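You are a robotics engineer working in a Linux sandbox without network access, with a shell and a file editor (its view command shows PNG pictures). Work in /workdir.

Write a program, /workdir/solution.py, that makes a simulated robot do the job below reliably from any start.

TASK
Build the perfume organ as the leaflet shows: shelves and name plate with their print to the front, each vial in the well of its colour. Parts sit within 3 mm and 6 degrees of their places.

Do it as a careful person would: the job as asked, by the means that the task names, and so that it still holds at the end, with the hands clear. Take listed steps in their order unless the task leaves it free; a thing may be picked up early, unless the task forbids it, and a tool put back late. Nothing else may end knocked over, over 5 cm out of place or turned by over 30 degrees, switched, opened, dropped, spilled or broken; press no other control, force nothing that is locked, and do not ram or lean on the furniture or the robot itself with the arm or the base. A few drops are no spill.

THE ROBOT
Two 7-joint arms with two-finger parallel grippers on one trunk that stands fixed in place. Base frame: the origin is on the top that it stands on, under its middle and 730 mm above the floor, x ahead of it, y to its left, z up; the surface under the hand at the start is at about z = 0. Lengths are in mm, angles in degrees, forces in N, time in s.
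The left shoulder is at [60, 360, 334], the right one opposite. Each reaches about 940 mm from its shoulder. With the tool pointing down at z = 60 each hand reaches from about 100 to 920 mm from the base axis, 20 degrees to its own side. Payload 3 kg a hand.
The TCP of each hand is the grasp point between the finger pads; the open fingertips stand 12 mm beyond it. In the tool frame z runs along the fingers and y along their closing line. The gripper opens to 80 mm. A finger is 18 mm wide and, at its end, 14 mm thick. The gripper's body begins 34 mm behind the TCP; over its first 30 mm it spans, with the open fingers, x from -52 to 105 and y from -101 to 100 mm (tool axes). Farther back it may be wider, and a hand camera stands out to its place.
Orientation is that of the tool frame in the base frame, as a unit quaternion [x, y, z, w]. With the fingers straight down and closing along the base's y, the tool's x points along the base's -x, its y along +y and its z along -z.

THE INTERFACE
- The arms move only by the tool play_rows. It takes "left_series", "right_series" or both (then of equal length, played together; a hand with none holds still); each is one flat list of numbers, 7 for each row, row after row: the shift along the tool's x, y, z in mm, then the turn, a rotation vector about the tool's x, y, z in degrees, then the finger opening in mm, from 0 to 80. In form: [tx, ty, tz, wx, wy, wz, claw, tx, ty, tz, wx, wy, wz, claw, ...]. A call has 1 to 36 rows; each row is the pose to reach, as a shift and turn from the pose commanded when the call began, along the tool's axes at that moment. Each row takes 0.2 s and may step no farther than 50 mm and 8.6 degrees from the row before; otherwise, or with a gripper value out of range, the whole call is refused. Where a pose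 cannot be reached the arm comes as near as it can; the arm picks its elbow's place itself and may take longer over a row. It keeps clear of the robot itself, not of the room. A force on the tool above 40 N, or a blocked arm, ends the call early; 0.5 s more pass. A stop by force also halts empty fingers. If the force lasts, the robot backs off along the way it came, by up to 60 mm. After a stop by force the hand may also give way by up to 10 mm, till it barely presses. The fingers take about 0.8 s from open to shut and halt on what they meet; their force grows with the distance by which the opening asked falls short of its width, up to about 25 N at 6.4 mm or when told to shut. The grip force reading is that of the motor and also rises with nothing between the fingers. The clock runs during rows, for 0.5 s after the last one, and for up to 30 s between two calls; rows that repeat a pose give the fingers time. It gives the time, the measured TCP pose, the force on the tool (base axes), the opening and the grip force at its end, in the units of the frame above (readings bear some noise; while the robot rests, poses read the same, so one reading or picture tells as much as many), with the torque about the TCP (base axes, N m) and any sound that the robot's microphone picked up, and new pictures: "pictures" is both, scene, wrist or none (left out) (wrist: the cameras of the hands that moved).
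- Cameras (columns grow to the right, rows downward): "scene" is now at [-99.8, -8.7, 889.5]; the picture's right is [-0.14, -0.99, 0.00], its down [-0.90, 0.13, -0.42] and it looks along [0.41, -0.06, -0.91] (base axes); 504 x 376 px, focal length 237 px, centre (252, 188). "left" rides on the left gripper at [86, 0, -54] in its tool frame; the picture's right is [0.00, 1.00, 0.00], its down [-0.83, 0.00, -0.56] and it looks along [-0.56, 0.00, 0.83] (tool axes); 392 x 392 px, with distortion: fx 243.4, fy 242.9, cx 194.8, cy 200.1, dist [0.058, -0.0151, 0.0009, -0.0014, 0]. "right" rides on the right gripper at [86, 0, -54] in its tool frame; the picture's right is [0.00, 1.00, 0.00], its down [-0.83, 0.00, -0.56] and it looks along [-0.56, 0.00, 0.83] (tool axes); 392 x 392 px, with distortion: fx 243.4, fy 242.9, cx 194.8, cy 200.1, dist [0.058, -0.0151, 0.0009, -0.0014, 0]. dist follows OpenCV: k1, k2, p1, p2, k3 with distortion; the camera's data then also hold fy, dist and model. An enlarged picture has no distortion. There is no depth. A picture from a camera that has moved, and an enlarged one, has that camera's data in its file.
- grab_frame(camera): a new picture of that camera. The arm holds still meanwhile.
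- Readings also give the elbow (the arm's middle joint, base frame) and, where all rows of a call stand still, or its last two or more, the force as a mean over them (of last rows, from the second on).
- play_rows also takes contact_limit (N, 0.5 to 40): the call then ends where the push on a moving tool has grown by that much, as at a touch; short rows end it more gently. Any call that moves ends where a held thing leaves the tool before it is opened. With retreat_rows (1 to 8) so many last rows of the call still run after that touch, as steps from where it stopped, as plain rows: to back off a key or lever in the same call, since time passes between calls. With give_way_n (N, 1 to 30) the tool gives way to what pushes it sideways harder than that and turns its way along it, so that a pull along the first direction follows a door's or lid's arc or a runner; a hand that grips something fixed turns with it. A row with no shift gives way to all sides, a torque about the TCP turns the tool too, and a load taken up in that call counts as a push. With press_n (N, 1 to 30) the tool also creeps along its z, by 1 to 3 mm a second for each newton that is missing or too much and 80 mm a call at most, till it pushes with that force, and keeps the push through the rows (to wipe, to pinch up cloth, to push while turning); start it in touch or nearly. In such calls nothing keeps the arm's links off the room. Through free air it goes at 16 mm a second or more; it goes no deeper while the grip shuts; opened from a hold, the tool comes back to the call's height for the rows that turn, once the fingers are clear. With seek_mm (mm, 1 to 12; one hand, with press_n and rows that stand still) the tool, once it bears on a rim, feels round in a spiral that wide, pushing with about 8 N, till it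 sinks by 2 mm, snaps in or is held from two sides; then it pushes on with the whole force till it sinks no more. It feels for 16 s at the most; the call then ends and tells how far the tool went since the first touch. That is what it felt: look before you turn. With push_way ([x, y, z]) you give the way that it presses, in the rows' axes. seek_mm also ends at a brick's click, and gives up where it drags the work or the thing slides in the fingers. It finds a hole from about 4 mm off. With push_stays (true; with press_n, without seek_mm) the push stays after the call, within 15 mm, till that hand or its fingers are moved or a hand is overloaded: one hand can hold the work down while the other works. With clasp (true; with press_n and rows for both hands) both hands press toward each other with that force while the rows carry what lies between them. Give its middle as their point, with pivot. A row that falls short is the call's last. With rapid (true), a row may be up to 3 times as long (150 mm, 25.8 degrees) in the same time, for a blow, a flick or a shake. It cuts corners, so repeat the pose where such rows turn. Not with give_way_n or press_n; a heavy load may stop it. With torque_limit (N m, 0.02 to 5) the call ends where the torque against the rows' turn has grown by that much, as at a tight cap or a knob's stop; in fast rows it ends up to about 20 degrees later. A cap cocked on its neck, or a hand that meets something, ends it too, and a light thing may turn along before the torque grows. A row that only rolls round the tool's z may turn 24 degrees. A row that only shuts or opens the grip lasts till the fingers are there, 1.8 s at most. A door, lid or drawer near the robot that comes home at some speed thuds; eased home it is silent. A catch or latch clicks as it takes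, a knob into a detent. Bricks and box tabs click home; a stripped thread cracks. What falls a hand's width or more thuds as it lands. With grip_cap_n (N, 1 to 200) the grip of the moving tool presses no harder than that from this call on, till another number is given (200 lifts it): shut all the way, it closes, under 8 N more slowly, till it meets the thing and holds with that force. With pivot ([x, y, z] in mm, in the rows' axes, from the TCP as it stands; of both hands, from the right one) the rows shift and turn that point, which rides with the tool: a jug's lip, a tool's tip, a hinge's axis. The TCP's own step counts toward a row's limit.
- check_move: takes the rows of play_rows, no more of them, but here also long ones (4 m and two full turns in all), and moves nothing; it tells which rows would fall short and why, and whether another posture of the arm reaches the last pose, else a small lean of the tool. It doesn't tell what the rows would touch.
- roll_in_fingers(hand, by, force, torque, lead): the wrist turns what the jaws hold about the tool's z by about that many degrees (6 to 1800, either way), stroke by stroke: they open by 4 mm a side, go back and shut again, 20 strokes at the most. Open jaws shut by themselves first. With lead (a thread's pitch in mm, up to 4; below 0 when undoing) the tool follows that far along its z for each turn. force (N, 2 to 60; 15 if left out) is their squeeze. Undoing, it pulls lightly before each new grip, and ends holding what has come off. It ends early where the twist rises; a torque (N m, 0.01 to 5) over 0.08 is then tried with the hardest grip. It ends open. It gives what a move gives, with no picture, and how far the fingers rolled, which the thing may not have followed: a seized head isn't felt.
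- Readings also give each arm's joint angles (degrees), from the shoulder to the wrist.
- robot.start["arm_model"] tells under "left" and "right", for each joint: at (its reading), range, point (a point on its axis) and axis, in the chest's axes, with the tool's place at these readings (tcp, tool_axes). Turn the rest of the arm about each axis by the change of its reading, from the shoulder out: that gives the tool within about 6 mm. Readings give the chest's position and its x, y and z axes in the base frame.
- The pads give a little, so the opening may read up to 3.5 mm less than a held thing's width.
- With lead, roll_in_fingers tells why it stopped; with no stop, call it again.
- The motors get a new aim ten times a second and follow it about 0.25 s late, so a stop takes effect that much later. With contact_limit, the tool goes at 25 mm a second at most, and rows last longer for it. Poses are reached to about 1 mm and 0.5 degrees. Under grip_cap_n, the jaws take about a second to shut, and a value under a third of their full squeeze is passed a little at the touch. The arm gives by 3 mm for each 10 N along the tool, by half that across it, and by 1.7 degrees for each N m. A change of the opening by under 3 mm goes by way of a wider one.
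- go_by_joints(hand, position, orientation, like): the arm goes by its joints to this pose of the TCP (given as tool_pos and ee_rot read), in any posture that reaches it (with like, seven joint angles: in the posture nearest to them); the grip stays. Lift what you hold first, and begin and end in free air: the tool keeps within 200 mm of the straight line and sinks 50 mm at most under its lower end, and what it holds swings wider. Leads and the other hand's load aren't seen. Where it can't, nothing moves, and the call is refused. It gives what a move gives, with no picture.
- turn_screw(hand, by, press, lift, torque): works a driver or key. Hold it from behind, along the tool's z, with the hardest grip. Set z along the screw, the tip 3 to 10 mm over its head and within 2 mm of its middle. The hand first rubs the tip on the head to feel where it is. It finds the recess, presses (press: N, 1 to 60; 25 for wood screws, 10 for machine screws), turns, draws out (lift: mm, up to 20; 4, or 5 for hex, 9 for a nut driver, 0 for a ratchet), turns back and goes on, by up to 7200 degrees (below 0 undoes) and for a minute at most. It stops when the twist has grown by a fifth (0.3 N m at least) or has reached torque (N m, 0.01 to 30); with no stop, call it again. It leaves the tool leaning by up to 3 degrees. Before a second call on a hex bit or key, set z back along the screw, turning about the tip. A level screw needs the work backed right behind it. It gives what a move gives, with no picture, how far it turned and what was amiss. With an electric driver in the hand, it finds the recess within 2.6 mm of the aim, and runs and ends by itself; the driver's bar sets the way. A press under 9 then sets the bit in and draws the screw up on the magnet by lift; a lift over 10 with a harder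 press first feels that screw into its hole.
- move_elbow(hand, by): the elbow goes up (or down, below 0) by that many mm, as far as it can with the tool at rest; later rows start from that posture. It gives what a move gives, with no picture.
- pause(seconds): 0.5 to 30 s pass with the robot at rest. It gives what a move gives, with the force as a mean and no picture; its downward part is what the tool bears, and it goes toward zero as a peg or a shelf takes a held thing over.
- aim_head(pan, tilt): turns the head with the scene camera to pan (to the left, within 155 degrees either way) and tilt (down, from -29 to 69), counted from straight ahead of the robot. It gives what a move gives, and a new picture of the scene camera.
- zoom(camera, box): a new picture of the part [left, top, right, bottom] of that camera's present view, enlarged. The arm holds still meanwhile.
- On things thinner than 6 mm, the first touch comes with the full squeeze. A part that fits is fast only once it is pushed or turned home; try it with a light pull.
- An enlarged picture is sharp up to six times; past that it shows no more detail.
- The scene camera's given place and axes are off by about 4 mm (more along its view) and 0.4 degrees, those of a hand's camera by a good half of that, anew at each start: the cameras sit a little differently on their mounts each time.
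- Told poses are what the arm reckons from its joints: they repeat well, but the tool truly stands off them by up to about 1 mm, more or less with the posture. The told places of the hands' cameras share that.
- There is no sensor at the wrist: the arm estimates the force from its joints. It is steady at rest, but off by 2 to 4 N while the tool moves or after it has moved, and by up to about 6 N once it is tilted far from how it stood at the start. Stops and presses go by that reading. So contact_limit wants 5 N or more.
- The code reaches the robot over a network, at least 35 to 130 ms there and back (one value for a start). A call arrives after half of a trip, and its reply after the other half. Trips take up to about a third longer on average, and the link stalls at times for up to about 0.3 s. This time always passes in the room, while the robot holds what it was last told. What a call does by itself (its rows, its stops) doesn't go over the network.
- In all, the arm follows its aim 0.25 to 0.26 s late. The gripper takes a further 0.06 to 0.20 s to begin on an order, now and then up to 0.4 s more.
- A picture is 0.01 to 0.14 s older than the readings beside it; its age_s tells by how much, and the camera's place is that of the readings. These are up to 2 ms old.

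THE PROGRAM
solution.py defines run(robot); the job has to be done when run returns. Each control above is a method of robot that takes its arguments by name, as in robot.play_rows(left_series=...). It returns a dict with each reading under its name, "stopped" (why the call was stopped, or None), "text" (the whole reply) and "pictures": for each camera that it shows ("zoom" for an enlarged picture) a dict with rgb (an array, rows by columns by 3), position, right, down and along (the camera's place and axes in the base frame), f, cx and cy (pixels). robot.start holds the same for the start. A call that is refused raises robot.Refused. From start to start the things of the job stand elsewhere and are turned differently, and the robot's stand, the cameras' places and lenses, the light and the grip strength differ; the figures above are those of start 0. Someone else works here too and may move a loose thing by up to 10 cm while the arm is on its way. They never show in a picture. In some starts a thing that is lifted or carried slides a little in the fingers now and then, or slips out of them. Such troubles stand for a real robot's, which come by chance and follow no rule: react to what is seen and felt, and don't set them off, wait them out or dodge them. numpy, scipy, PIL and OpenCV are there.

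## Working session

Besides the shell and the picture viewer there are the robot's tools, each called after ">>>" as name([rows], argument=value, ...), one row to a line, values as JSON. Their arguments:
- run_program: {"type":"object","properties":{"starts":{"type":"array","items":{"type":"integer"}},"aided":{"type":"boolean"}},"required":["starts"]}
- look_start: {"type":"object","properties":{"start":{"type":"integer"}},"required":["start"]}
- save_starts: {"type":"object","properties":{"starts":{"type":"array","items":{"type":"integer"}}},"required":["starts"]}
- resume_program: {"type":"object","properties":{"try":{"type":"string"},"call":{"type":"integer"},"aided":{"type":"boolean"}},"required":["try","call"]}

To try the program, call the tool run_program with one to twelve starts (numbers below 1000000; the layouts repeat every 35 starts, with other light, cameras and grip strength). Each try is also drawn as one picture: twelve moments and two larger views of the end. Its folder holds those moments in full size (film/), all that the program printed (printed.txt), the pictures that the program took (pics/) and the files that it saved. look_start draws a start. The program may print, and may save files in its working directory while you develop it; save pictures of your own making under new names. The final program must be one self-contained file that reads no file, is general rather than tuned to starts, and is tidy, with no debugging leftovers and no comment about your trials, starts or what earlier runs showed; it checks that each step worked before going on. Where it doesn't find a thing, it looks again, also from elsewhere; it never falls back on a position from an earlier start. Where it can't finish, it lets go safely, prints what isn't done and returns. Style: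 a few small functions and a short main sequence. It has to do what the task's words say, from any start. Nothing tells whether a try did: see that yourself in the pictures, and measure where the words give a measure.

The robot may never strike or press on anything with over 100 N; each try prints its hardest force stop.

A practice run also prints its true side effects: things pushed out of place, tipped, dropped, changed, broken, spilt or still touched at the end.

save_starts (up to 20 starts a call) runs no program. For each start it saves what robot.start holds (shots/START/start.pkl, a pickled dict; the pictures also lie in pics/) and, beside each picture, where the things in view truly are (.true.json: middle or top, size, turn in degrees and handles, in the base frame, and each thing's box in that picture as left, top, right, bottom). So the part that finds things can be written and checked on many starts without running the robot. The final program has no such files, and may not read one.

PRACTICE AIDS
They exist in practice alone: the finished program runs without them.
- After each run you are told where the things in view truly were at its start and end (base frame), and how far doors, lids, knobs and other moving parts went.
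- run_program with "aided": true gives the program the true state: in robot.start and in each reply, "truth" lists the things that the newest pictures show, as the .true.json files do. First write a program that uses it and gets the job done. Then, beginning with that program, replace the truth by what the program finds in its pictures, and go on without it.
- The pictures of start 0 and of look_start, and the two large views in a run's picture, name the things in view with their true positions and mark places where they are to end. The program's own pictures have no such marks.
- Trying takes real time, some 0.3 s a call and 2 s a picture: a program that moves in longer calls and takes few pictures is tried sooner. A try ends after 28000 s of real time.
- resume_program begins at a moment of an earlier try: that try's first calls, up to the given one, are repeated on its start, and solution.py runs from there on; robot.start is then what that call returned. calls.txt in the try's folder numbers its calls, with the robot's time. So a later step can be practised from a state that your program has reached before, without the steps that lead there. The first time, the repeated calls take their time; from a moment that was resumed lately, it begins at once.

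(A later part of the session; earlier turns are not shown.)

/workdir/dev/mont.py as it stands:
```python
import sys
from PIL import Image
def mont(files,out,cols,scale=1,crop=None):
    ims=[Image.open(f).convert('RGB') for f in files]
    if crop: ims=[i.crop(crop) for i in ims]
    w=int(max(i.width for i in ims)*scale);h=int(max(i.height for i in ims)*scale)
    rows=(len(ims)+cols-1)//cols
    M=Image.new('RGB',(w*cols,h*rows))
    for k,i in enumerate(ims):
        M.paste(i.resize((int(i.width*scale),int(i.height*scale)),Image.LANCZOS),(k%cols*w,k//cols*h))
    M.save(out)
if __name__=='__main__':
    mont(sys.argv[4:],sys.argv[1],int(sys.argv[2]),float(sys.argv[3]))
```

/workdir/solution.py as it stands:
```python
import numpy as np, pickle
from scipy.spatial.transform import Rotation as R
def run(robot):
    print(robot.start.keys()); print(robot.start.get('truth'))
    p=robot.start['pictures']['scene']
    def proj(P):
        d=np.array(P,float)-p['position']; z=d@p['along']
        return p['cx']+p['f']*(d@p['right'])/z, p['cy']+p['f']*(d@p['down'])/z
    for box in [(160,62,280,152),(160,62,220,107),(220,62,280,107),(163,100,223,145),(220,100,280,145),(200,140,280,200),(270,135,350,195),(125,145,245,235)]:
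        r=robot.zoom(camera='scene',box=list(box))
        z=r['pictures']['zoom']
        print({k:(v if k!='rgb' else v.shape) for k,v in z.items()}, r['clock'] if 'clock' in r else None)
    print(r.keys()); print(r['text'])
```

View /workdir/dev/m.png

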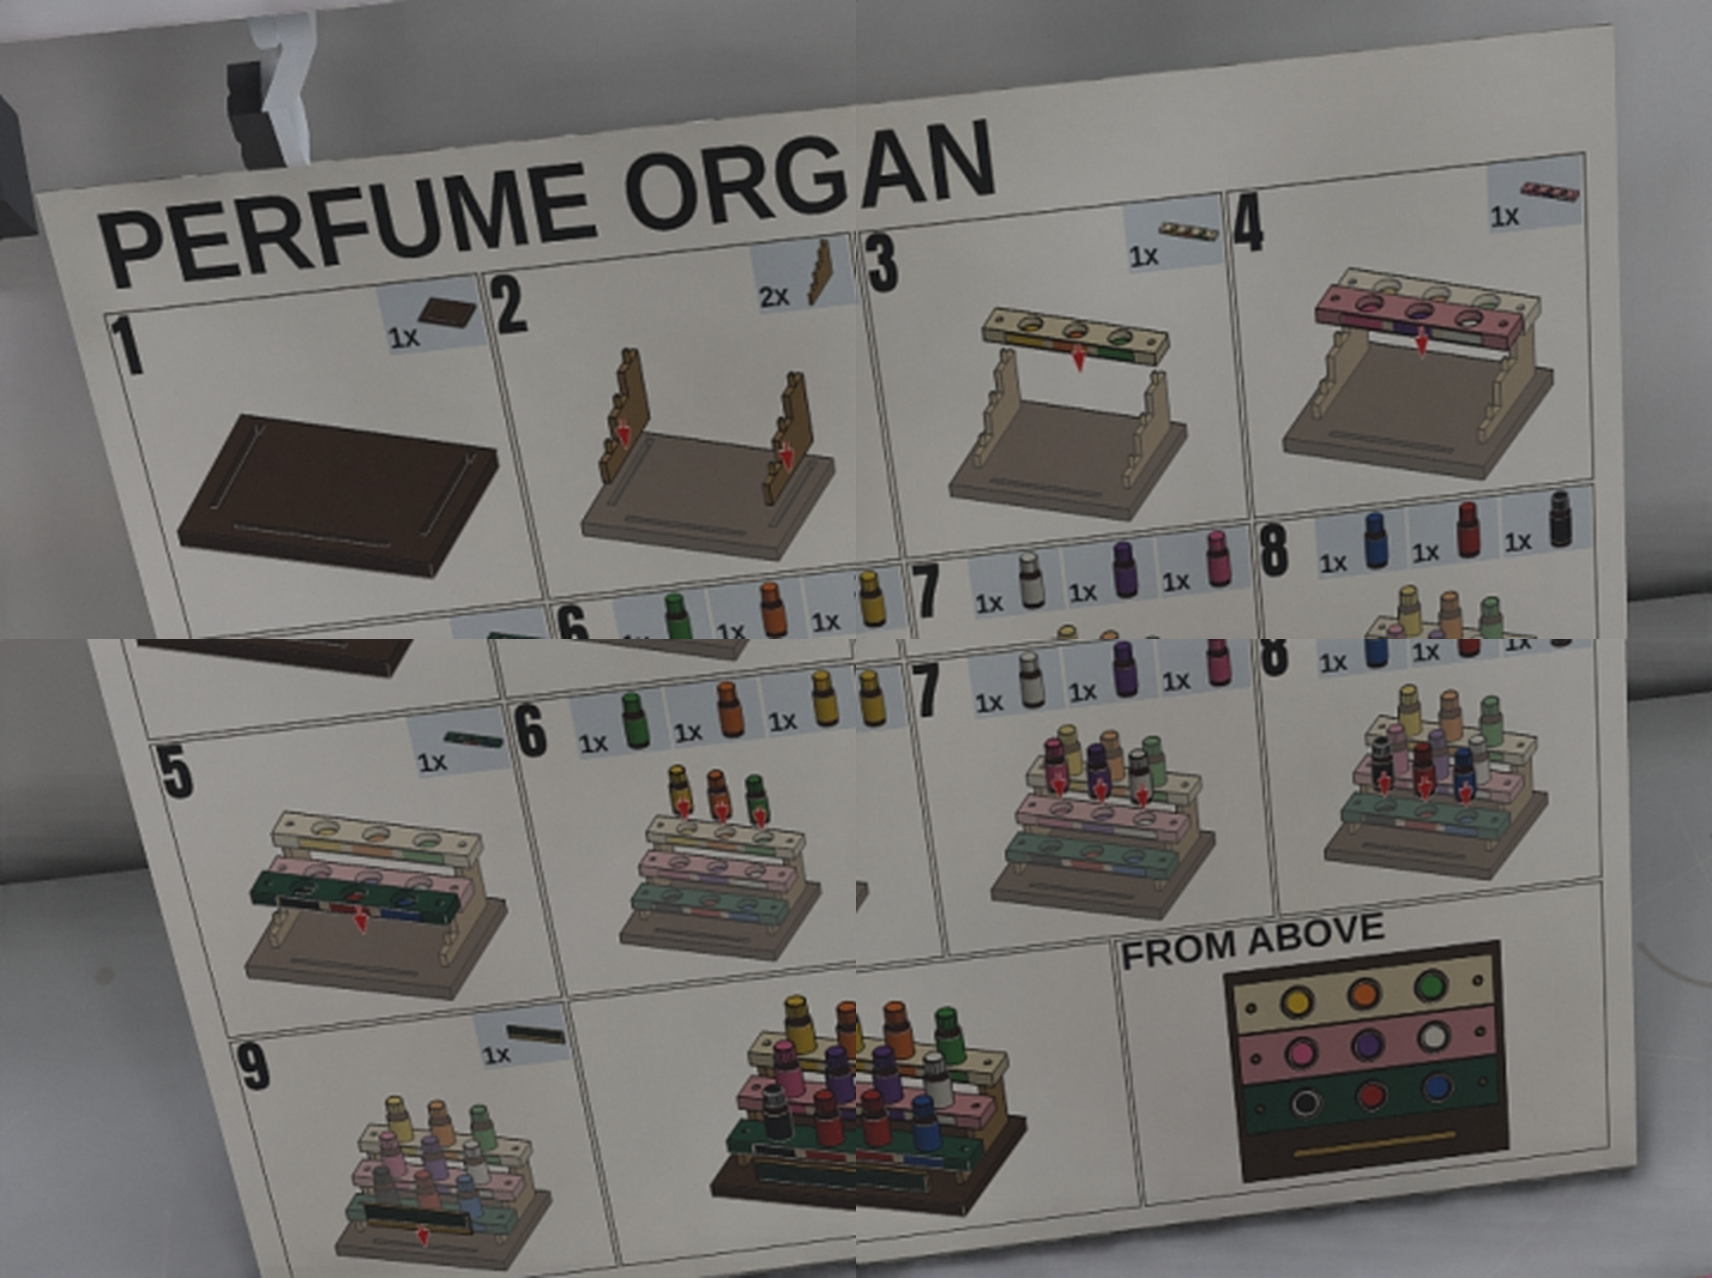

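View /workdir/dev/m2.png

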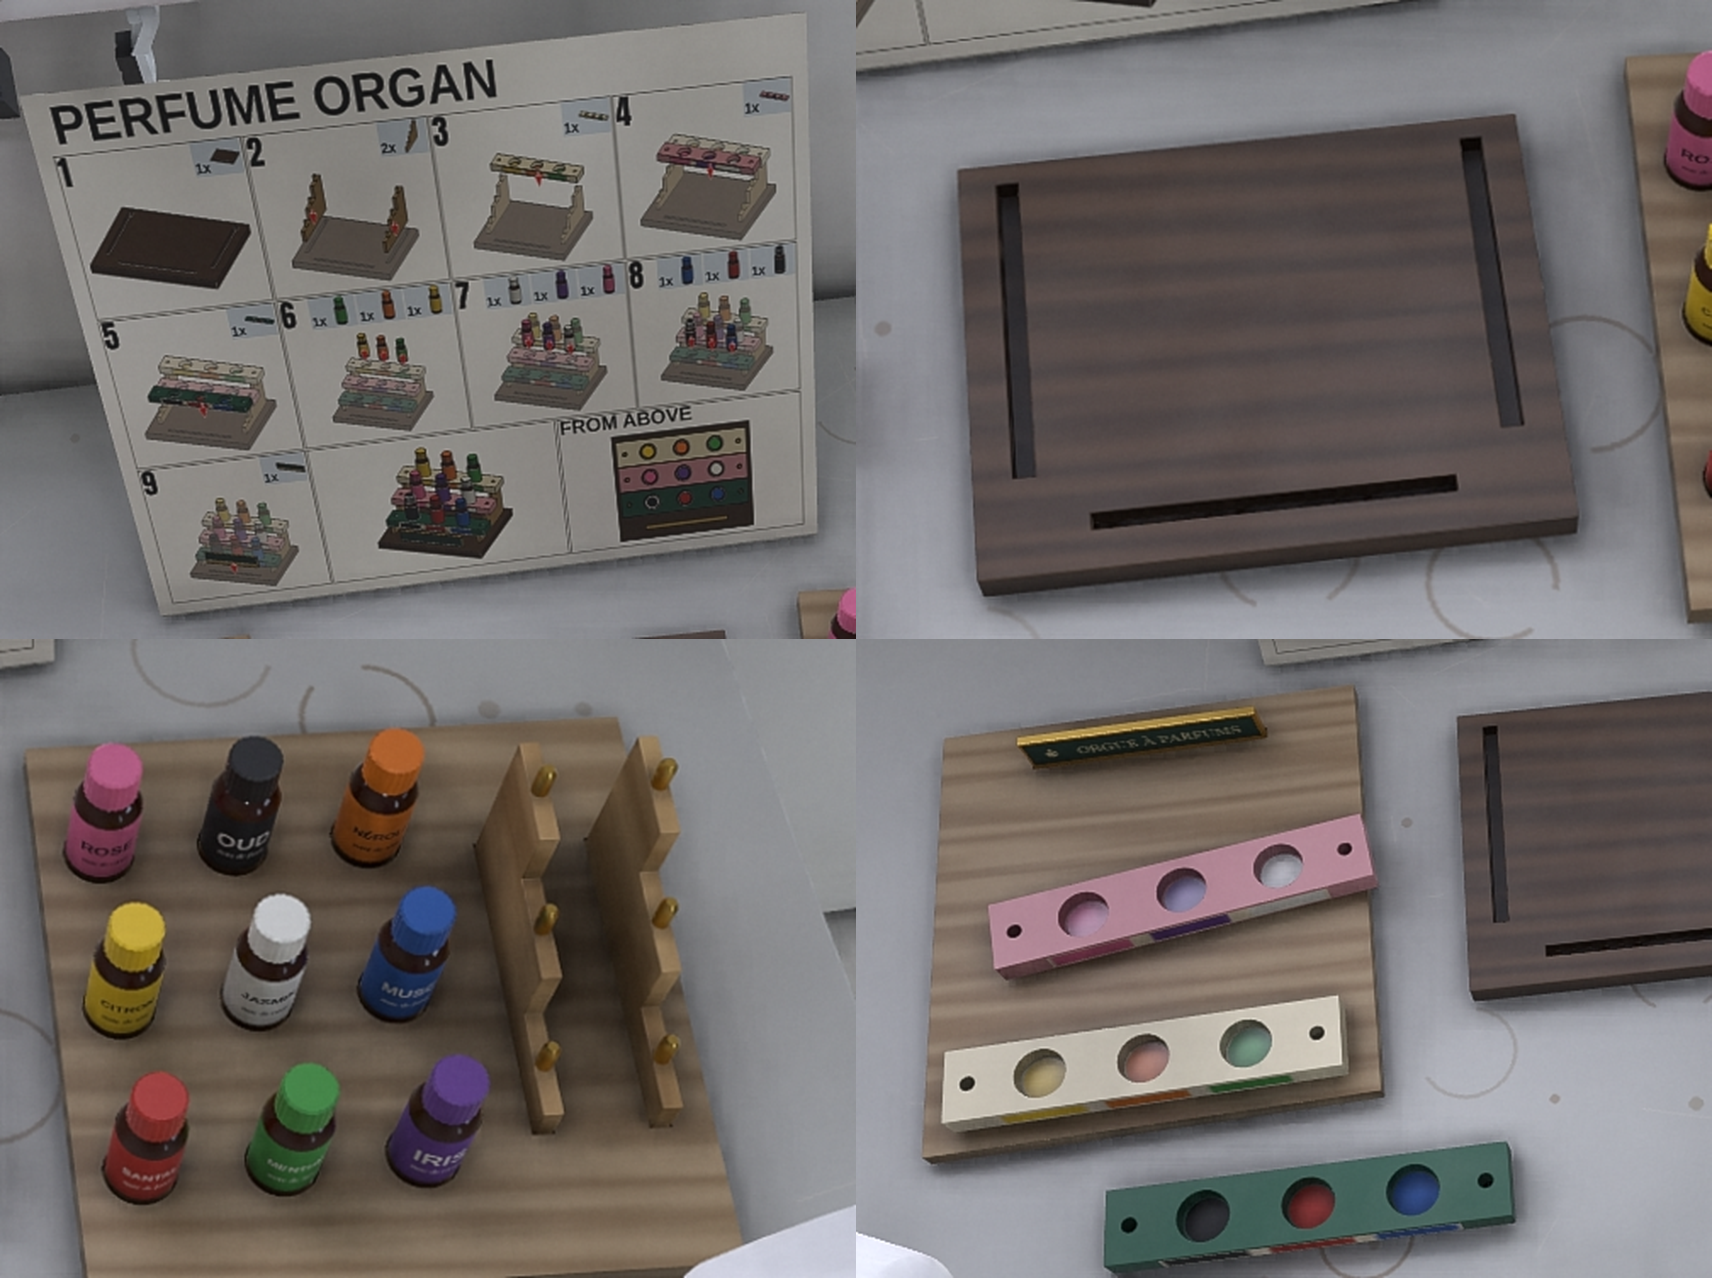

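```bash
cd /workdir; cat > dev/base.py <<'E'
import numpy as np, pickle, cv2
from scipy.spatial.transform import Rotation as R
def down(yaw=0,tx=0,ty=0):
    return R.from_euler('z',yaw,degrees=True)*R.from_quat([0,1,0,0])*R.from_euler('xy',[tx,ty],degrees=True)
class Arm:
    def __init__(s,robot,name):
        s.r=robot; s.n=name; s.take(robot.start); s.g=80
    def take(s,d):
        s.d=d; s.p=np.array(d[s.n+'_tool_pos']); s.R=R.from_quat(d[s.n+'_ee_rot']); s.gap=d[s.n+'_finger_gap']; s.f=np.array(d[s.n+'_ft_force']); s.q=d[s.n+'_joint angles']
    def go(s,p=None,rot=None,g=None,step=40,hold=1,**kw):
        p=s.p if p is None else np.array(p,float); rot=s.R if rot is None else rot
        if g is not None: s.g=g
        while True:
            t=s.R.inv().apply(p-s.p); w=np.degrees((s.R.inv()*rot).as_rotvec())
            n=max(1,int(np.ceil(max(np.linalg.norm(t)/step,np.linalg.norm(w)/8))))
            m=min(n,34)
            rows=[[*(t*k/n),*(w*k/n),s.g] for k in range(1,m+1)]
            rows+=rows[-1:]*hold
            s.take(s.r.play_rows(**{s.n+'_series':[float(x) for r in rows for x in r]},**kw))
            if m==n or s.d['stopped']: break
        print(s.n,'->',np.round(p,1),'at',s.p,'gap',s.gap,'f',s.f,'q',s.q,s.d['stopped'] or '')
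        return s.d
def proj(p,P):
    d=np.array(P,float)-p['position']; z=d@p['along']
    return np.array([p['cx']+p['f']*(d@p['right'])/z, p['cy']+p['f']*(d@p['down'])/z])
def zoom_at(robot,cam,view,P,half):
    u,v=proj(view,P); H,W=view['rgb'].shape[:2]
    hx=half; hy=half*H/W
    u=np.clip(u,hx,W-hx); v=np.clip(v,hy,H-hy)
    return robot.zoom(camera=cam,box=[float(u-hx),float(v-hy),float(u+hx),float(v+hy)])['pictures']['zoom']
E
cat dev/base.py - > solution.py <<'E'
def run(robot):
    L=Arm(robot,'left'); Rr=Arm(robot,'right')
    # right hand close to the head camera, seen from several sides by the left camera
    L.go([420,250,330],down(0))
    Rr.go([330,-60,330],down(0),g=40)
    # left looks horizontally toward -y
    rot=down(-90,0,-45)
    d=L.go([330,230,400],rot,pictures='both')
    print(d['text'])
    robot.zoom(camera='left',box=[100,80,300,280])
    for y in (90,):
        Rr.go(rot=down(y),g=6)
        robot.grab_frame(camera='left')
        robot.zoom(camera='left',box=[100,80,300,280])
    robot.grab_frame(camera='right')
    Rr.go(rot=down(-90),g=6)
    robot.grab_frame(camera='left')
    robot.zoom(camera='left',box=[100,80,300,280])
E
```

```text
(no output)
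```

>>> run_program(starts=[0])

```text
start 0: the program ran to its end; ended at 16 s after 11 calls; force stops 0; side effects: none; picture: runs/004_start0/film.png
truly, at the start (base frame, mm): organ base middle [382.0, -19.0, 8.0], turned -92.0 degrees; stepped side middle [353.0, -359.0, 52.0], turned -95.0 degrees; stepped side middle [349.0, -404.0, 52.0], turned -95.0 degrees; green organ shelf middle [184.0, 194.0, 8.0], turned -91.0 degrees; black essence vial middle [433.0, -262.0, 43.0], turned -95.0 degrees; red essence vial middle [294.0, -195.0, 43.0], turned -95.0 degrees; blue essence vial middle [357.0, -311.0, 43.0], turned -95.0 degrees; pink organ shelf middle [377.0, 257.0, 20.0], turned -82.0 degrees; pink essence vial middle [438.0, -207.0, 43.0], turned -95.0 degrees; purple essence vial middle [285.0, -305.0, 43.0], turned -95.0 degrees; white essence vial middle [361.0, -256.0, 43.0], turned -95.0 degrees; cream organ shelf middle [275.0, 278.0, 20.0], turned -90.0 degrees; yellow essence vial middle [366.0, -201.0, 43.0], turned -95.0 degrees; orange essence vial middle [428.0, -317.0, 43.0], turned -95.0 degrees; green essence vial middle [290.0, -250.0, 43.0], turned -95.0 degrees; name plate middle [485.0, 280.0, 21.0], turned -90.0 degrees
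truly, at the end (base frame, mm): organ base middle [382.0, -19.0, 8.0], turned -92.0 degrees; stepped side middle [353.0, -359.0, 52.0], turned -95.0 degrees; stepped side middle [349.0, -404.0, 52.0], turned -95.0 degrees; green organ shelf middle [184.0, 194.0, 8.0], turned -91.0 degrees; black essence vial middle [433.0, -262.0, 43.0], turned -95.0 degrees; red essence vial middle [294.0, -195.0, 43.0], turned -95.0 degrees; blue essence vial middle [357.0, -311.0, 43.0], turned -95.0 degrees; pink organ shelf middle [377.0, 257.0, 20.0], turned -82.0 degrees; pink essence vial middle [438.0, -207.0, 43.0], turned -95.0 degrees; purple essence vial middle [285.0, -305.0, 43.0], turned -95.0 degrees; white essence vial middle [361.0, -256.0, 43.0], turned -95.0 degrees; cream organ shelf middle [275.0, 278.0, 20.0], turned -90.0 degrees; yellow essence vial middle [366.0, -201.0, 43.0], turned -95.0 degrees; orange essence vial middle [428.0, -317.0, 43.0], turned -95.0 degrees; green essence vial middle [290.0, -250.0, 43.0], turned -95.0 degrees; name plate middle [485.0, 280.0, 21.0], turned -90.0 degrees
left -> [420. 250. 330.] at [420.1 249.7 329.4] gap 79.9 f [ 0.6  1.5 -0.3] q [13.0, -30.3, 3.7, 149.0, 2.2, 61.2, 15.3] 
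right -> [330. -60. 330.] at [330.1 -59.8 330. ] gap 40.0 f [1.8 0.4 0.1] q [18.4, -28.2, 27.5, 144.3, 14.3, 62.0, 36.2] 
left -> [330. 230. 400.] at [330.1 230.2 400.8] gap 79.9 f [-1.9  1.6 -2.9] q [43.6, -68.0, -35.5, 163.7, 9.7, 60.2, -70.8] 
clock: 7.6
left_tool_pos: [330.1, 230.2, 400.8]
left_ee_rot: [0.653, 0.652, -0.272, 0.271]
left_ft_force: [-1.9, 1.6, -2.9]
left_moment: [-0.21, -0.12, -0.01]
left_finger_gap: 79.9
left_gripper_force: 0.0
left_joint angles: [43.6, -68.0, -35.5, 163.7, 9.7, 60.2, -70.8]
left_elbow: [-101.0, 578.9, 514.9]
right_tool_pos: [330.3, -60.0, 330.1]
right_ee_rot: [-0.001, 1.0, 0.0, 0.0]
right_ft_force: [1.4, 0.2, -0.1]
right_moment: [0.02, 0.16, -0.02]
right_finger_gap: 40.0
right_gripper_force: 0.1
right_joint angles: [18.4, -28.3, 27.5, 144.3, 14.3, 61.9, 36.1]
right_elbow: [-33.0, -351.2, 647.0]
left joints allow a turn about the tool's z of: [170.0, -230.0]
chest position: [-0.0, 0.0, 334.1]
chest axes: [[1.0, 0.0, 0.0], [0.0, 1.0, 0.0], [0.0, 0.0, 1.0]]
head pan, tilt: [-8.2, 65.3]
right -> [330.1 -59.8 330. ] at [330.4 -59.7 329.9] gap 5.9 f [1.  0.9 0.7] q [34.7, -25.6, 12.4, 144.6, 6.2, 60.6, -47.0] 
right -> [330.4 -59.7 329.9] at [330.3 -60.3 329.7] gap 5.9 f [ 0.6  0.4 -0.2] q [-2.6, -36.4, 45.7, 143.3, 27.6, 66.5, 115.2]
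```

```bash
cd /workdir; ls runs/004_start0/pics/*.png; python3 dev/mont.py dev/m.png 3 1.3 $(ls runs/004_start0/pics/*.png | grep -v 000_)
```

```text
runs/004_start0/pics/000_left.png
runs/004_start0/pics/000_right.png
runs/004_start0/pics/000_scene.png
runs/004_start0/pics/003_left.png
runs/004_start0/pics/003_scene.png
runs/004_start0/pics/004_zoom.png
runs/004_start0/pics/006_left.png
runs/004_start0/pics/007_zoom.png
runs/004_start0/pics/008_right.png
runs/004_start0/pics/011_left.png
runs/004_start0/pics/012_zoom.png
```

View /workdir/dev/m.png

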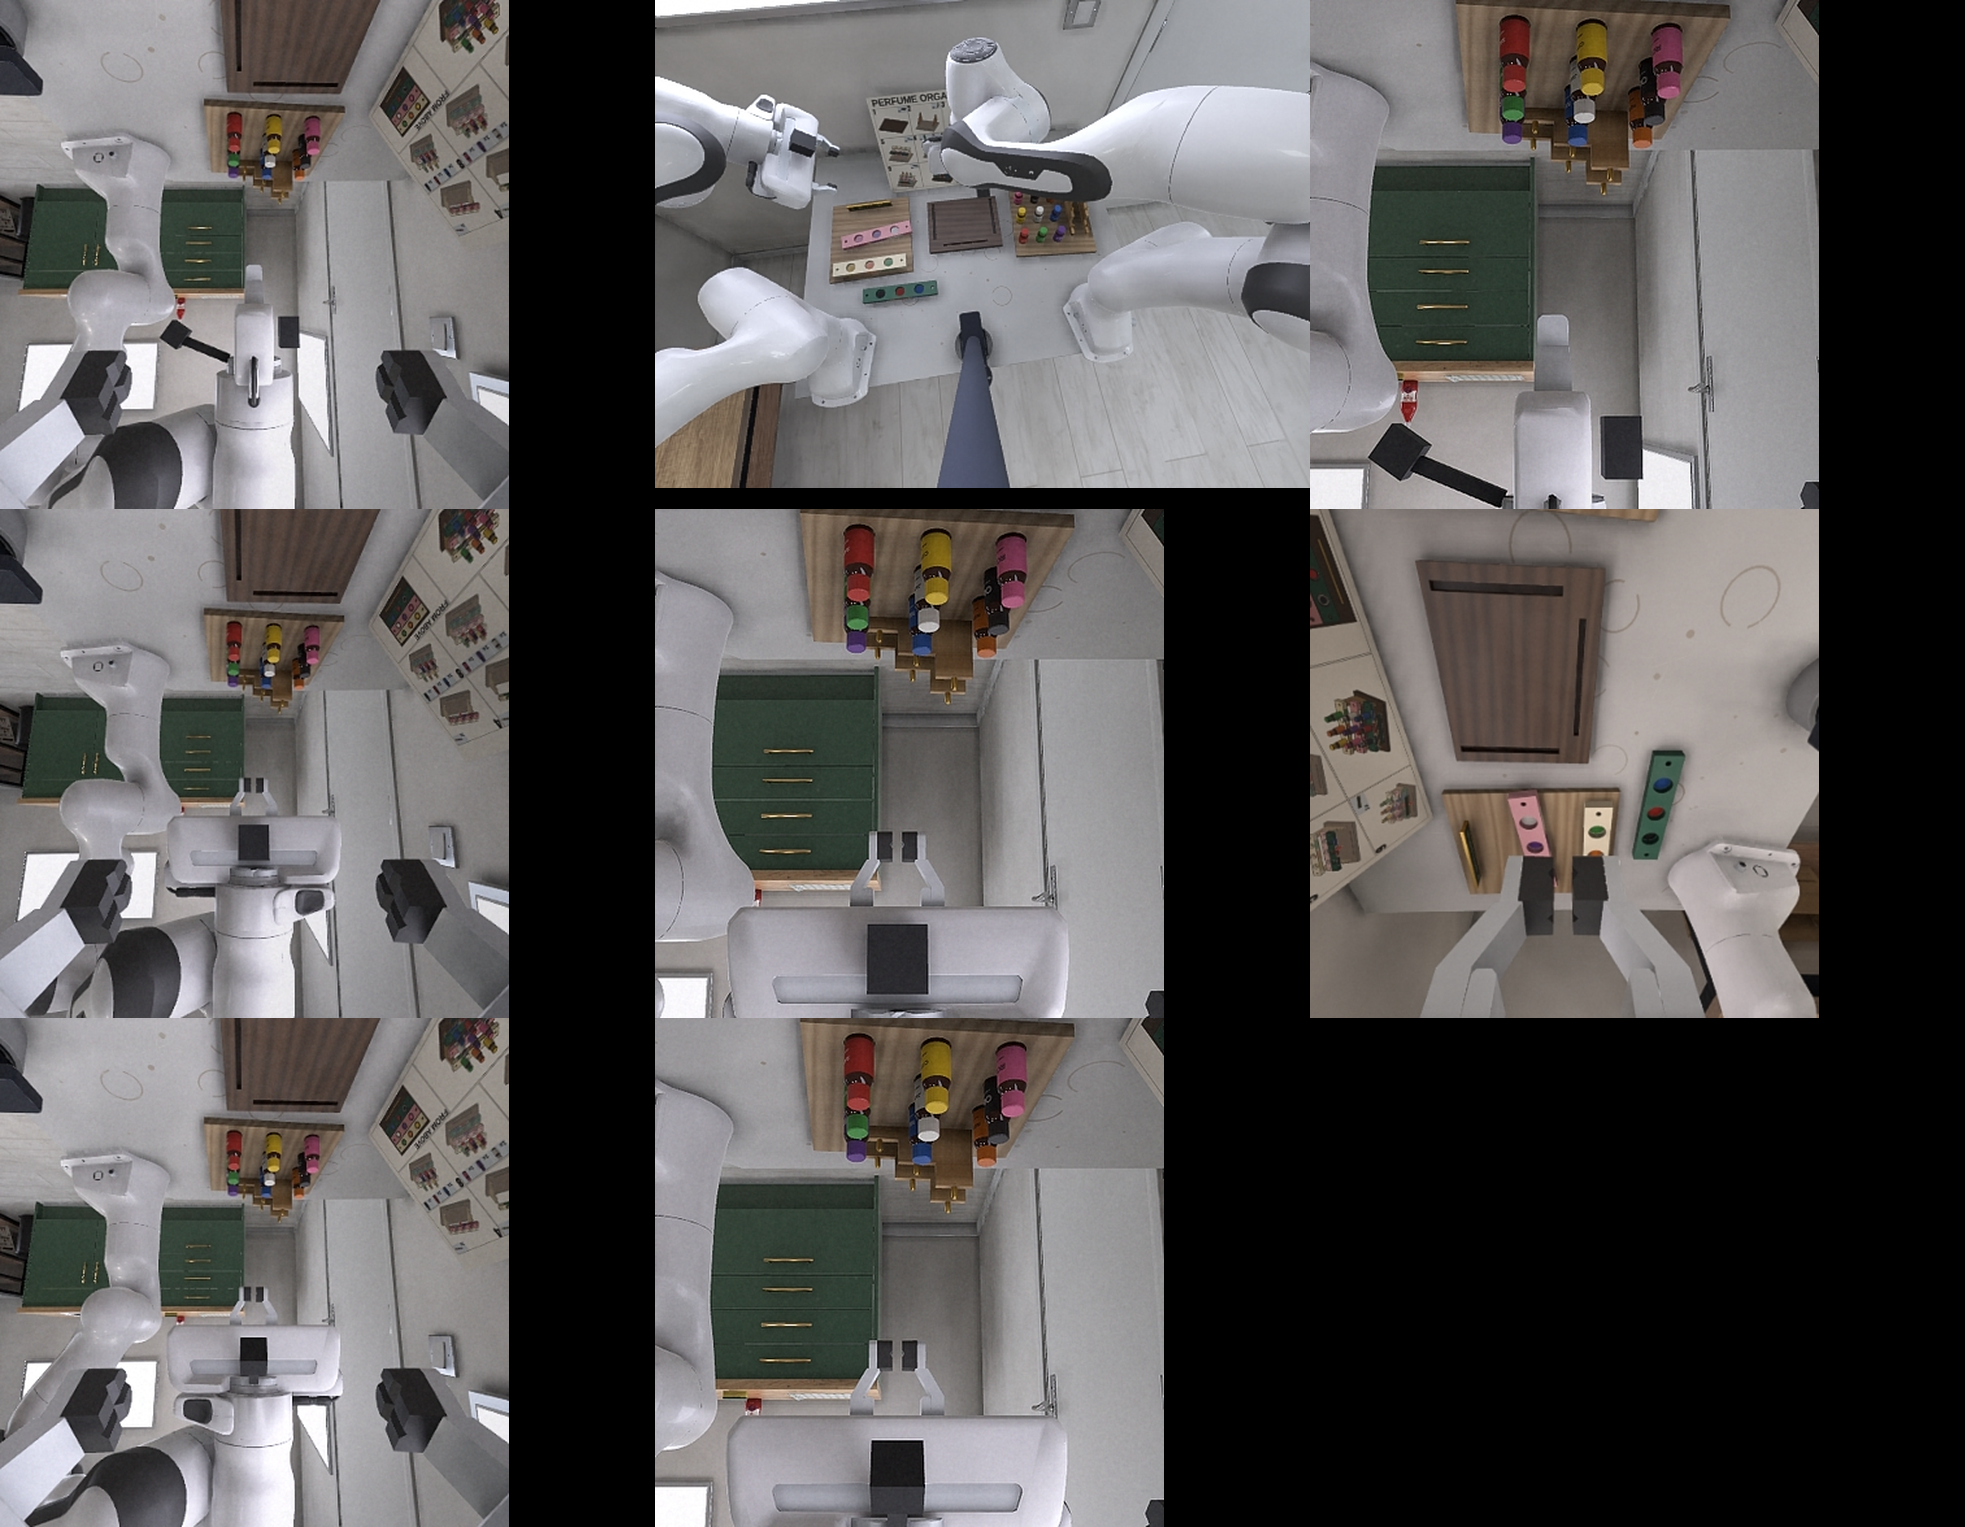

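```bash
cd /workdir; cat dev/base.py - > solution.py <<'E'
def run(robot):
    L=Arm(robot,'left'); Rr=Arm(robot,'right')
    S={}
    def shot(key,a,P,half,extra=None):
        v=robot.grab_frame(camera=a.n)['pictures'][a.n] if a.v is None else a.v
        a.v=v
        z=zoom_at(robot,a.n,v,P,half); S[key]=dict(z,tcp=(Rr.p,Rr.R.as_quat()),ltcp=(L.p,L.R.as_quat()))
    def go(a,*k,**kw):
        a.go(*k,**kw); a.v=None
    go(L,[420,250,330],down(0))
    go(Rr,[330,-60,330],down(0),g=20)
    go(L,[330,150,370],down(-90,0,-55.9+0))
    # camera of the left hand at z~ 370+..: set the right hand level with it
    v=robot.grab_frame(camera='left')['pictures']['left']; print(v['position'],v['along'])
    c=v['position']
    go(Rr,[c[0],-120,c[2]-34],down(0),g=20)
    shot('hand_side',L,Rr.p+[0,0,45],95)
    go(Rr,rot=down(90))
    shot('hand_back',L,Rr.p+[0,0,45],110)
    shot('fingers',L,Rr.p+[0,0,12],45)
    # parts
    go(L,[330,250,330],down(0))
    go(Rr,[330,-250,260],down(0),g=80)
    go(Rr,[353,-250,200],down(-95,0,-10))
    shot('side_a',Rr,[353,-359,60],100)
    shot('vial_a',Rr,[361,-256,43],100)
    go(Rr,[250,-360,180],down(-5,0,-10))
    shot('side_b',Rr,[353,-370,60],110)
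    shot('side_b2',Rr,[309,-355,45],40)
    shot('vial_b',Rr,[285,-305,43],70)
    go(Rr,[350,-300,260],down(0))
    go(Rr,[400,-19,200],down(0,0,20))
    shot('base',Rr,[382,-19,16],170)
    for k,P in enumerate([[382+70,-19+90,16],[382-55,-19+80,16],[382+70,-19-100,16],[382-55,-19-80,16]]):
        shot(f'base{k}',Rr,P,50)
    go(Rr,[400,-300,260],down(0))
    go(L,[300,278,200],down(0,0,20))
    shot('shelf',L,[275,278,28],170)
    shot('shelf0',L,[275,278,28],50)
    shot('shelf1',L,[275,278+80,28],50)
    go(L,[260,278,90],down(0,0,-15))
    shot('shelf_front',L,[254,278,20],150)
    go(L,[420,280,120],down(0,0,0))
    shot('plate',L,[485,280,21],110)
    shot('plate1',L,[485,340,21],40)
    go(L,[420,250,300],down(0))
    pickle.dump(S,open('S.pkl','wb'))
E
cat > dev/rect.py <<'E'
import numpy as np, cv2
def project(p,P):
    d=np.asarray(P,float)-p['position']; z=d@np.asarray(p['along'])
    x=(d@np.asarray(p['right']))/z; y=(d@np.asarray(p['down']))/z
    if 'dist' in p:
        k1,k2,p1,p2,k3=p['dist']; r=x*x+y*y; s=1+k1*r+k2*r*r
        x,y=x*s+2*p1*x*y+p2*(r+2*x*x), y*s+p1*(r+2*y*y)+2*p2*x*y
    return np.stack([p['cx']+p['f']*x,p['cy']+p.get('fy',p['f'])*y],-1)
def rect(p,o,a,b,ra,rb,s=4,grid=10,gain=1.0):
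    A,B=np.meshgrid(np.arange(ra[0],ra[1],1/s),np.arange(rb[1],rb[0],-1/s))
    P=np.asarray(o,float)+A[...,None]*np.asarray(a,float)+B[...,None]*np.asarray(b,float)
    uv=project(p,P).astype(np.float32)-0.5
    im=cv2.remap(p['rgb'],uv[...,0],uv[...,1],cv2.INTER_CUBIC)
    im=np.clip(im*gain,0,255).astype(np.uint8)
    if grid:
        ov=im.copy()
        for g in range(int(np.ceil(ra[0]/grid))*grid,int(ra[1])+1,grid):
            x=int(round((g-ra[0])*s)); cv2.line(ov,(x,0),(x,9999),(0,255,255),1)
        for g in range(int(np.ceil(rb[0]/grid))*grid,int(rb[1])+1,grid):
            y=int(round((rb[1]-g)*s)); cv2.line(ov,(0,y),(9999,y),(0,255,255),1)
        im=cv2.addWeighted(ov,.3,im,.7,0)
        for g in range(int(np.ceil(ra[0]/grid))*grid,int(ra[1])+1,grid):
            cv2.putText(im,str(g),(int((g-ra[0])*s)-8,10),0,.35,(255,0,0),1)
        for g in range(int(np.ceil(rb[0]/grid))*grid,int(rb[1])+1,grid):
            cv2.putText(im,str(g),(0,int((rb[1]-g)*s)+3),0,.35,(255,0,0),1)
    return im
def tile(ims,cols,out):
    h=max(i.shape[0] for i in ims); w=max(i.shape[1] for i in ims); rows=-(-len(ims)//cols)
    M=np.zeros((rows*h,cols*w,3),np.uint8)
    for k,i in enumerate(ims):
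        if i.ndim==2: i=np.dstack([i]*3)
        M[k//cols*h:k//cols*h+i.shape[0],k%cols*w:k%cols*w+i.shape[1]]=i
    cv2.imwrite(out,M[...,::-1])
E
```

```text
(no output)
```

>>> run_program(starts=[0])

```text
start 0: the program ran to its end; ended at 35 s after 43 calls; force stops 0; side effects: none; picture: runs/005_start0/film.png
truly, at the start (base frame, mm): organ base middle [382.0, -19.0, 8.0], turned -92.0 degrees; stepped side middle [353.0, -359.0, 52.0], turned -95.0 degrees; stepped side middle [349.0, -404.0, 52.0], turned -95.0 degrees; green organ shelf middle [184.0, 194.0, 8.0], turned -91.0 degrees; black essence vial middle [433.0, -262.0, 43.0], turned -95.0 degrees; red essence vial middle [294.0, -195.0, 43.0], turned -95.0 degrees; blue essence vial middle [357.0, -311.0, 43.0], turned -95.0 degrees; pink organ shelf middle [377.0, 257.0, 20.0], turned -82.0 degrees; pink essence vial middle [438.0, -207.0, 43.0], turned -95.0 degrees; purple essence vial middle [285.0, -305.0, 43.0], turned -95.0 degrees; white essence vial middle [361.0, -256.0, 43.0], turned -95.0 degrees; cream organ shelf middle [275.0, 278.0, 20.0], turned -90.0 degrees; yellow essence vial middle [366.0, -201.0, 43.0], turned -95.0 degrees; orange essence vial middle [428.0, -317.0, 43.0], turned -95.0 degrees; green essence vial middle [290.0, -250.0, 43.0], turned -95.0 degrees; name plate middle [485.0, 280.0, 21.0], turned -90.0 degrees
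truly, at the end (base frame, mm): organ base middle [382.0, -19.0, 8.0], turned -92.0 degrees; stepped side middle [353.0, -359.0, 52.0], turned -95.0 degrees; stepped side middle [349.0, -404.0, 52.0], turned -95.0 degrees; green organ shelf middle [184.0, 194.0, 8.0], turned -91.0 degrees; black essence vial middle [433.0, -262.0, 43.0], turned -95.0 degrees; red essence vial middle [294.0, -195.0, 43.0], turned -95.0 degrees; blue essence vial middle [357.0, -311.0, 43.0], turned -95.0 degrees; pink organ shelf middle [377.0, 257.0, 20.0], turned -82.0 degrees; pink essence vial middle [438.0, -207.0, 43.0], turned -95.0 degrees; purple essence vial middle [285.0, -305.0, 43.0], turned -95.0 degrees; white essence vial middle [361.0, -256.0, 43.0], turned -95.0 degrees; cream organ shelf middle [275.0, 278.0, 20.0], turned -90.0 degrees; yellow essence vial middle [366.0, -201.0, 43.0], turned -95.0 degrees; orange essence vial middle [428.0, -317.0, 43.0], turned -95.0 degrees; green essence vial middle [290.0, -250.0, 43.0], turned -95.0 degrees; name plate middle [485.0, 280.0, 21.0], turned -90.0 degrees
left -> [420. 250. 330.] at [420.1 249.7 329.4] gap 79.9 f [ 0.6  1.5 -0.3] q [13.0, -30.3, 3.7, 149.0, 2.2, 61.2, 15.3] 
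right -> [330. -60. 330.] at [330.3 -59.9 330.1] gap 19.6 f [1.8 0.5 0.1] q [18.4, -28.3, 27.5, 144.3, 14.2, 61.9, 36.2] 
left -> [330. 150. 370.] at [329.6 149.6 370.8] gap 79.9 f [-1.9  2.4 -2.9] q [58.2, -64.6, -39.8, 171.0, 20.0, 37.1, -75.1] 
[330.2 242.5 330.4] [-8.0e-04 -1.0e+00  2.3e-03]
right -> [ 330.2 -120.   296.4] at [ 329.6 -120.4  296. ] gap 19.6 f [0.8 0.9 1.1] q [18.2, -33.7, 22.9, 154.5, 14.8, 57.8, 29.6] 
right -> [ 329.6 -120.4  296. ] at [ 329.8 -120.   296.1] gap 19.6 f [ 1.5 -0.5  0.2] q [35.7, -31.1, 5.9, 154.6, 3.5, 56.5, -51.1] 
left -> [330. 250. 330.] at [330.1 250.9 330. ] gap 79.9 f [ 0.1 -0.1  0. ] q [10.4, -49.4, 10.5, 160.5, 8.6, 68.9, 14.4] 
right -> [ 330. -250.  260.] at [ 329.5 -250.5  259.6] gap 79.9 f [0.8 0.4 0.5] q [10.5, -44.5, 12.7, 168.4, 11.1, 56.0, 13.6] 
right -> [ 353. -250.  200.] at [ 353.4 -250.3  200.1] gap 79.9 f [ 1.1 -0.4  0.5] q [-15.8, -35.4, 46.6, 165.7, 21.5, 47.7, 103.2] 
right -> [ 250. -360.  180.] at [ 311.6 -293.7  192.3] gap 79.9 f [0.6 0.8 0.8] q [-34.3, -98.6, 78.8, 173.8, 74.6, 90.8, 29.9] 
right -> [ 350. -300.  260.] at [ 311.5 -293.8  192.2] gap 79.9 f [0.6 0.7 0.1] q [-34.2, -98.5, 78.8, 173.8, 74.6, 90.7, 30.1] 
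right -> [400. -19. 200.] at [ 311.5 -293.8  192.2] gap 79.9 f [0.4 0.6 0.1] q [-34.2, -98.5, 78.8, 173.8, 74.6, 90.7, 30.1] 
right -> [ 400. -300.  260.] at [ 311.5 -293.8  192.2] gap 79.9 f [0.6 0.2 0.4] q [-34.2, -98.5, 78.8, 173.8, 74.6, 90.7, 30.1] 
left -> [300. 278. 200.] at [299.9 278.1 199.4] gap 79.9 f [ 0.2  0.7 -2.2] q [8.9, -29.5, 7.4, 166.6, 9.7, 62.4, 8.8] 
left -> [260. 278.  90.] at [284.  278.2 155.9] gap 79.9 f [-0.5 -1.6 -0.3] q [-36.3, -81.3, 77.4, 173.6, 73.4, 88.0, -29.7] 
left -> [420. 280. 120.] at [318.7 278.7 147. ] gap 79.9 f [-0.3  0.1 -2.1] q [-44.8, -76.5, 81.0, 168.9, 76.1, 82.5, -33.2] 
left -> [420. 250. 300.] at [418.9 248.7 300.6] gap 79.9 f [-0.8  1.1  0.7] q [-52.7, -62.3, 60.4, 147.6, 51.2, 80.6, -24.8]
```

```bash
cd /workdir; ls runs/005_start0; cat > dev/t1.py <<'E'
import pickle,sys; sys.path.insert(0,'dev')
from rect import *
S=pickle.load(open('runs/005_start0/S.pkl','rb'))
ims=[]
p=S['hand_side']; ims.append(rect(p,p['tcp'][0],[-1,0,0],[0,0,1],(-70,130),(-20,140),4))
p=S['hand_back']; ims.append(rect(p,p['tcp'][0],[-1,0,0],[0,0,1],(-115,115),(-20,140),4))
p=S['fingers']; ims.append(rect(p,p['tcp'][0]+[0,9,0],[-1,0,0],[0,0,1],(-50,50),(-20,60),8,grid=5))
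p=S['side_a']; a=np.radians(-5)
ims.append(rect(p,[353,-359+4,0],[np.cos(a),np.sin(a),0],[0,0,1],(-75,75),(0,110),6,gain=1.5))
tile(ims,2,'dev/m.png')
E
python3 dev/t1.py
```

```text
S.pkl
calls.txt
film
film.png
pics
printed.txt
solution.py
```

View /workdir/dev/m.png

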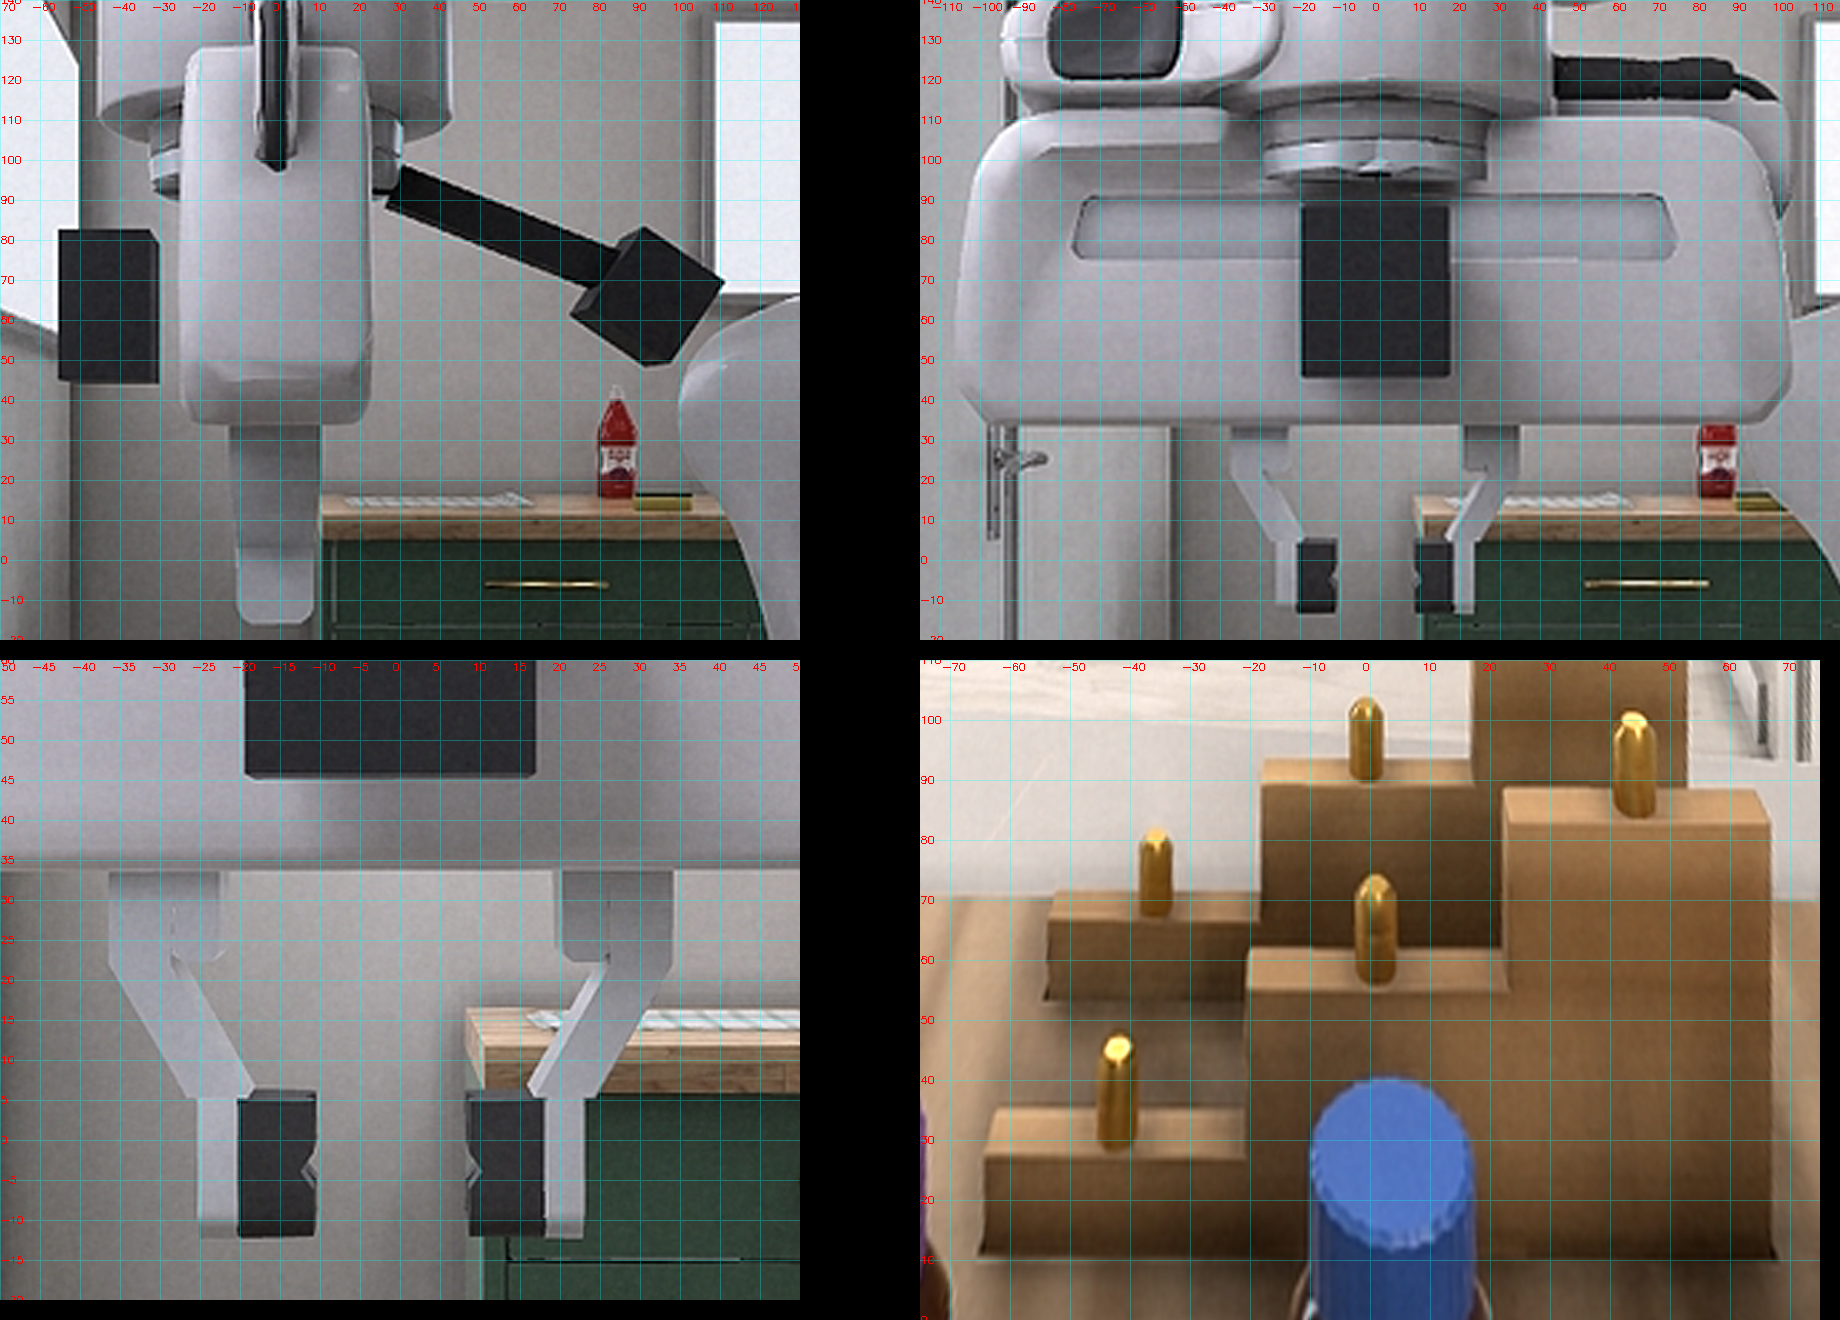

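```bash
cd /workdir; cat > dev/t1.py <<'E'
import pickle,sys; sys.path.insert(0,'dev')
from rect import *
S=pickle.load(open('runs/005_start0/S.pkl','rb'))
ims=[]
p=S['shelf0']; ims.append(rect(p,[275,278,28],[0,-1,0],[1,0,0],(-45,45),(-30,30),10,grid=5))
p=S['shelf1']; ims.append(rect(p,[275,278,28],[0,-1,0],[1,0,0],(-120,-30),(-30,30),10,grid=5))
p=S['plate']; ims.append(rect(p,[482,280,0],[0,-1,0],[0,0,1],(-80,80),(-10,60),5.6,grid=10))
p=S['vial_a']; ims.append(rect(p,[361,-256,0],[1,0,0],[0,0,1],(-45,45),(-10,100),6,grid=5))
ims.append(cv2.resize(S['shelf']['rgb'],None,fx=1.6,fy=1.6));ims.append(cv2.resize(S['shelf_front']['rgb'],None,fx=1.6,fy=1.6))
tile(ims,2,'dev/m.png')
for k in S: print(k,S[k]['position'])
E
python3 dev/t1.py
```

```text
hand_side [329.9 242.4 330.4]
hand_back [329.9 242.6 330.4]
fingers [329.9 242.6 330.4]
side_a [ 361.4 -155.6  238.2]
vial_a [ 361.4 -155.6  238.2]
side_b [ 262.4 -212.7  230.4]
side_b2 [ 262.4 -212.7  230.4]
vial_b [ 262.5 -212.7  230.4]
base [ 262.5 -212.7  230.4]
base0 [ 262.5 -212.7  230.4]
base1 [ 262.5 -212.7  230.4]
base2 [ 262.5 -212.7  230.4]
base3 [ 262.5 -212.7  230.4]
shelf [238.1 277.5 280.1]
shelf0 [238.1 277.5 280.1]
shelf1 [238.1 277.5 280.1]
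shelf_front [205.  277.6 219.9]
plate [238.2 278.1 208.7]
plate1 [238.2 278.1 208.7]
```

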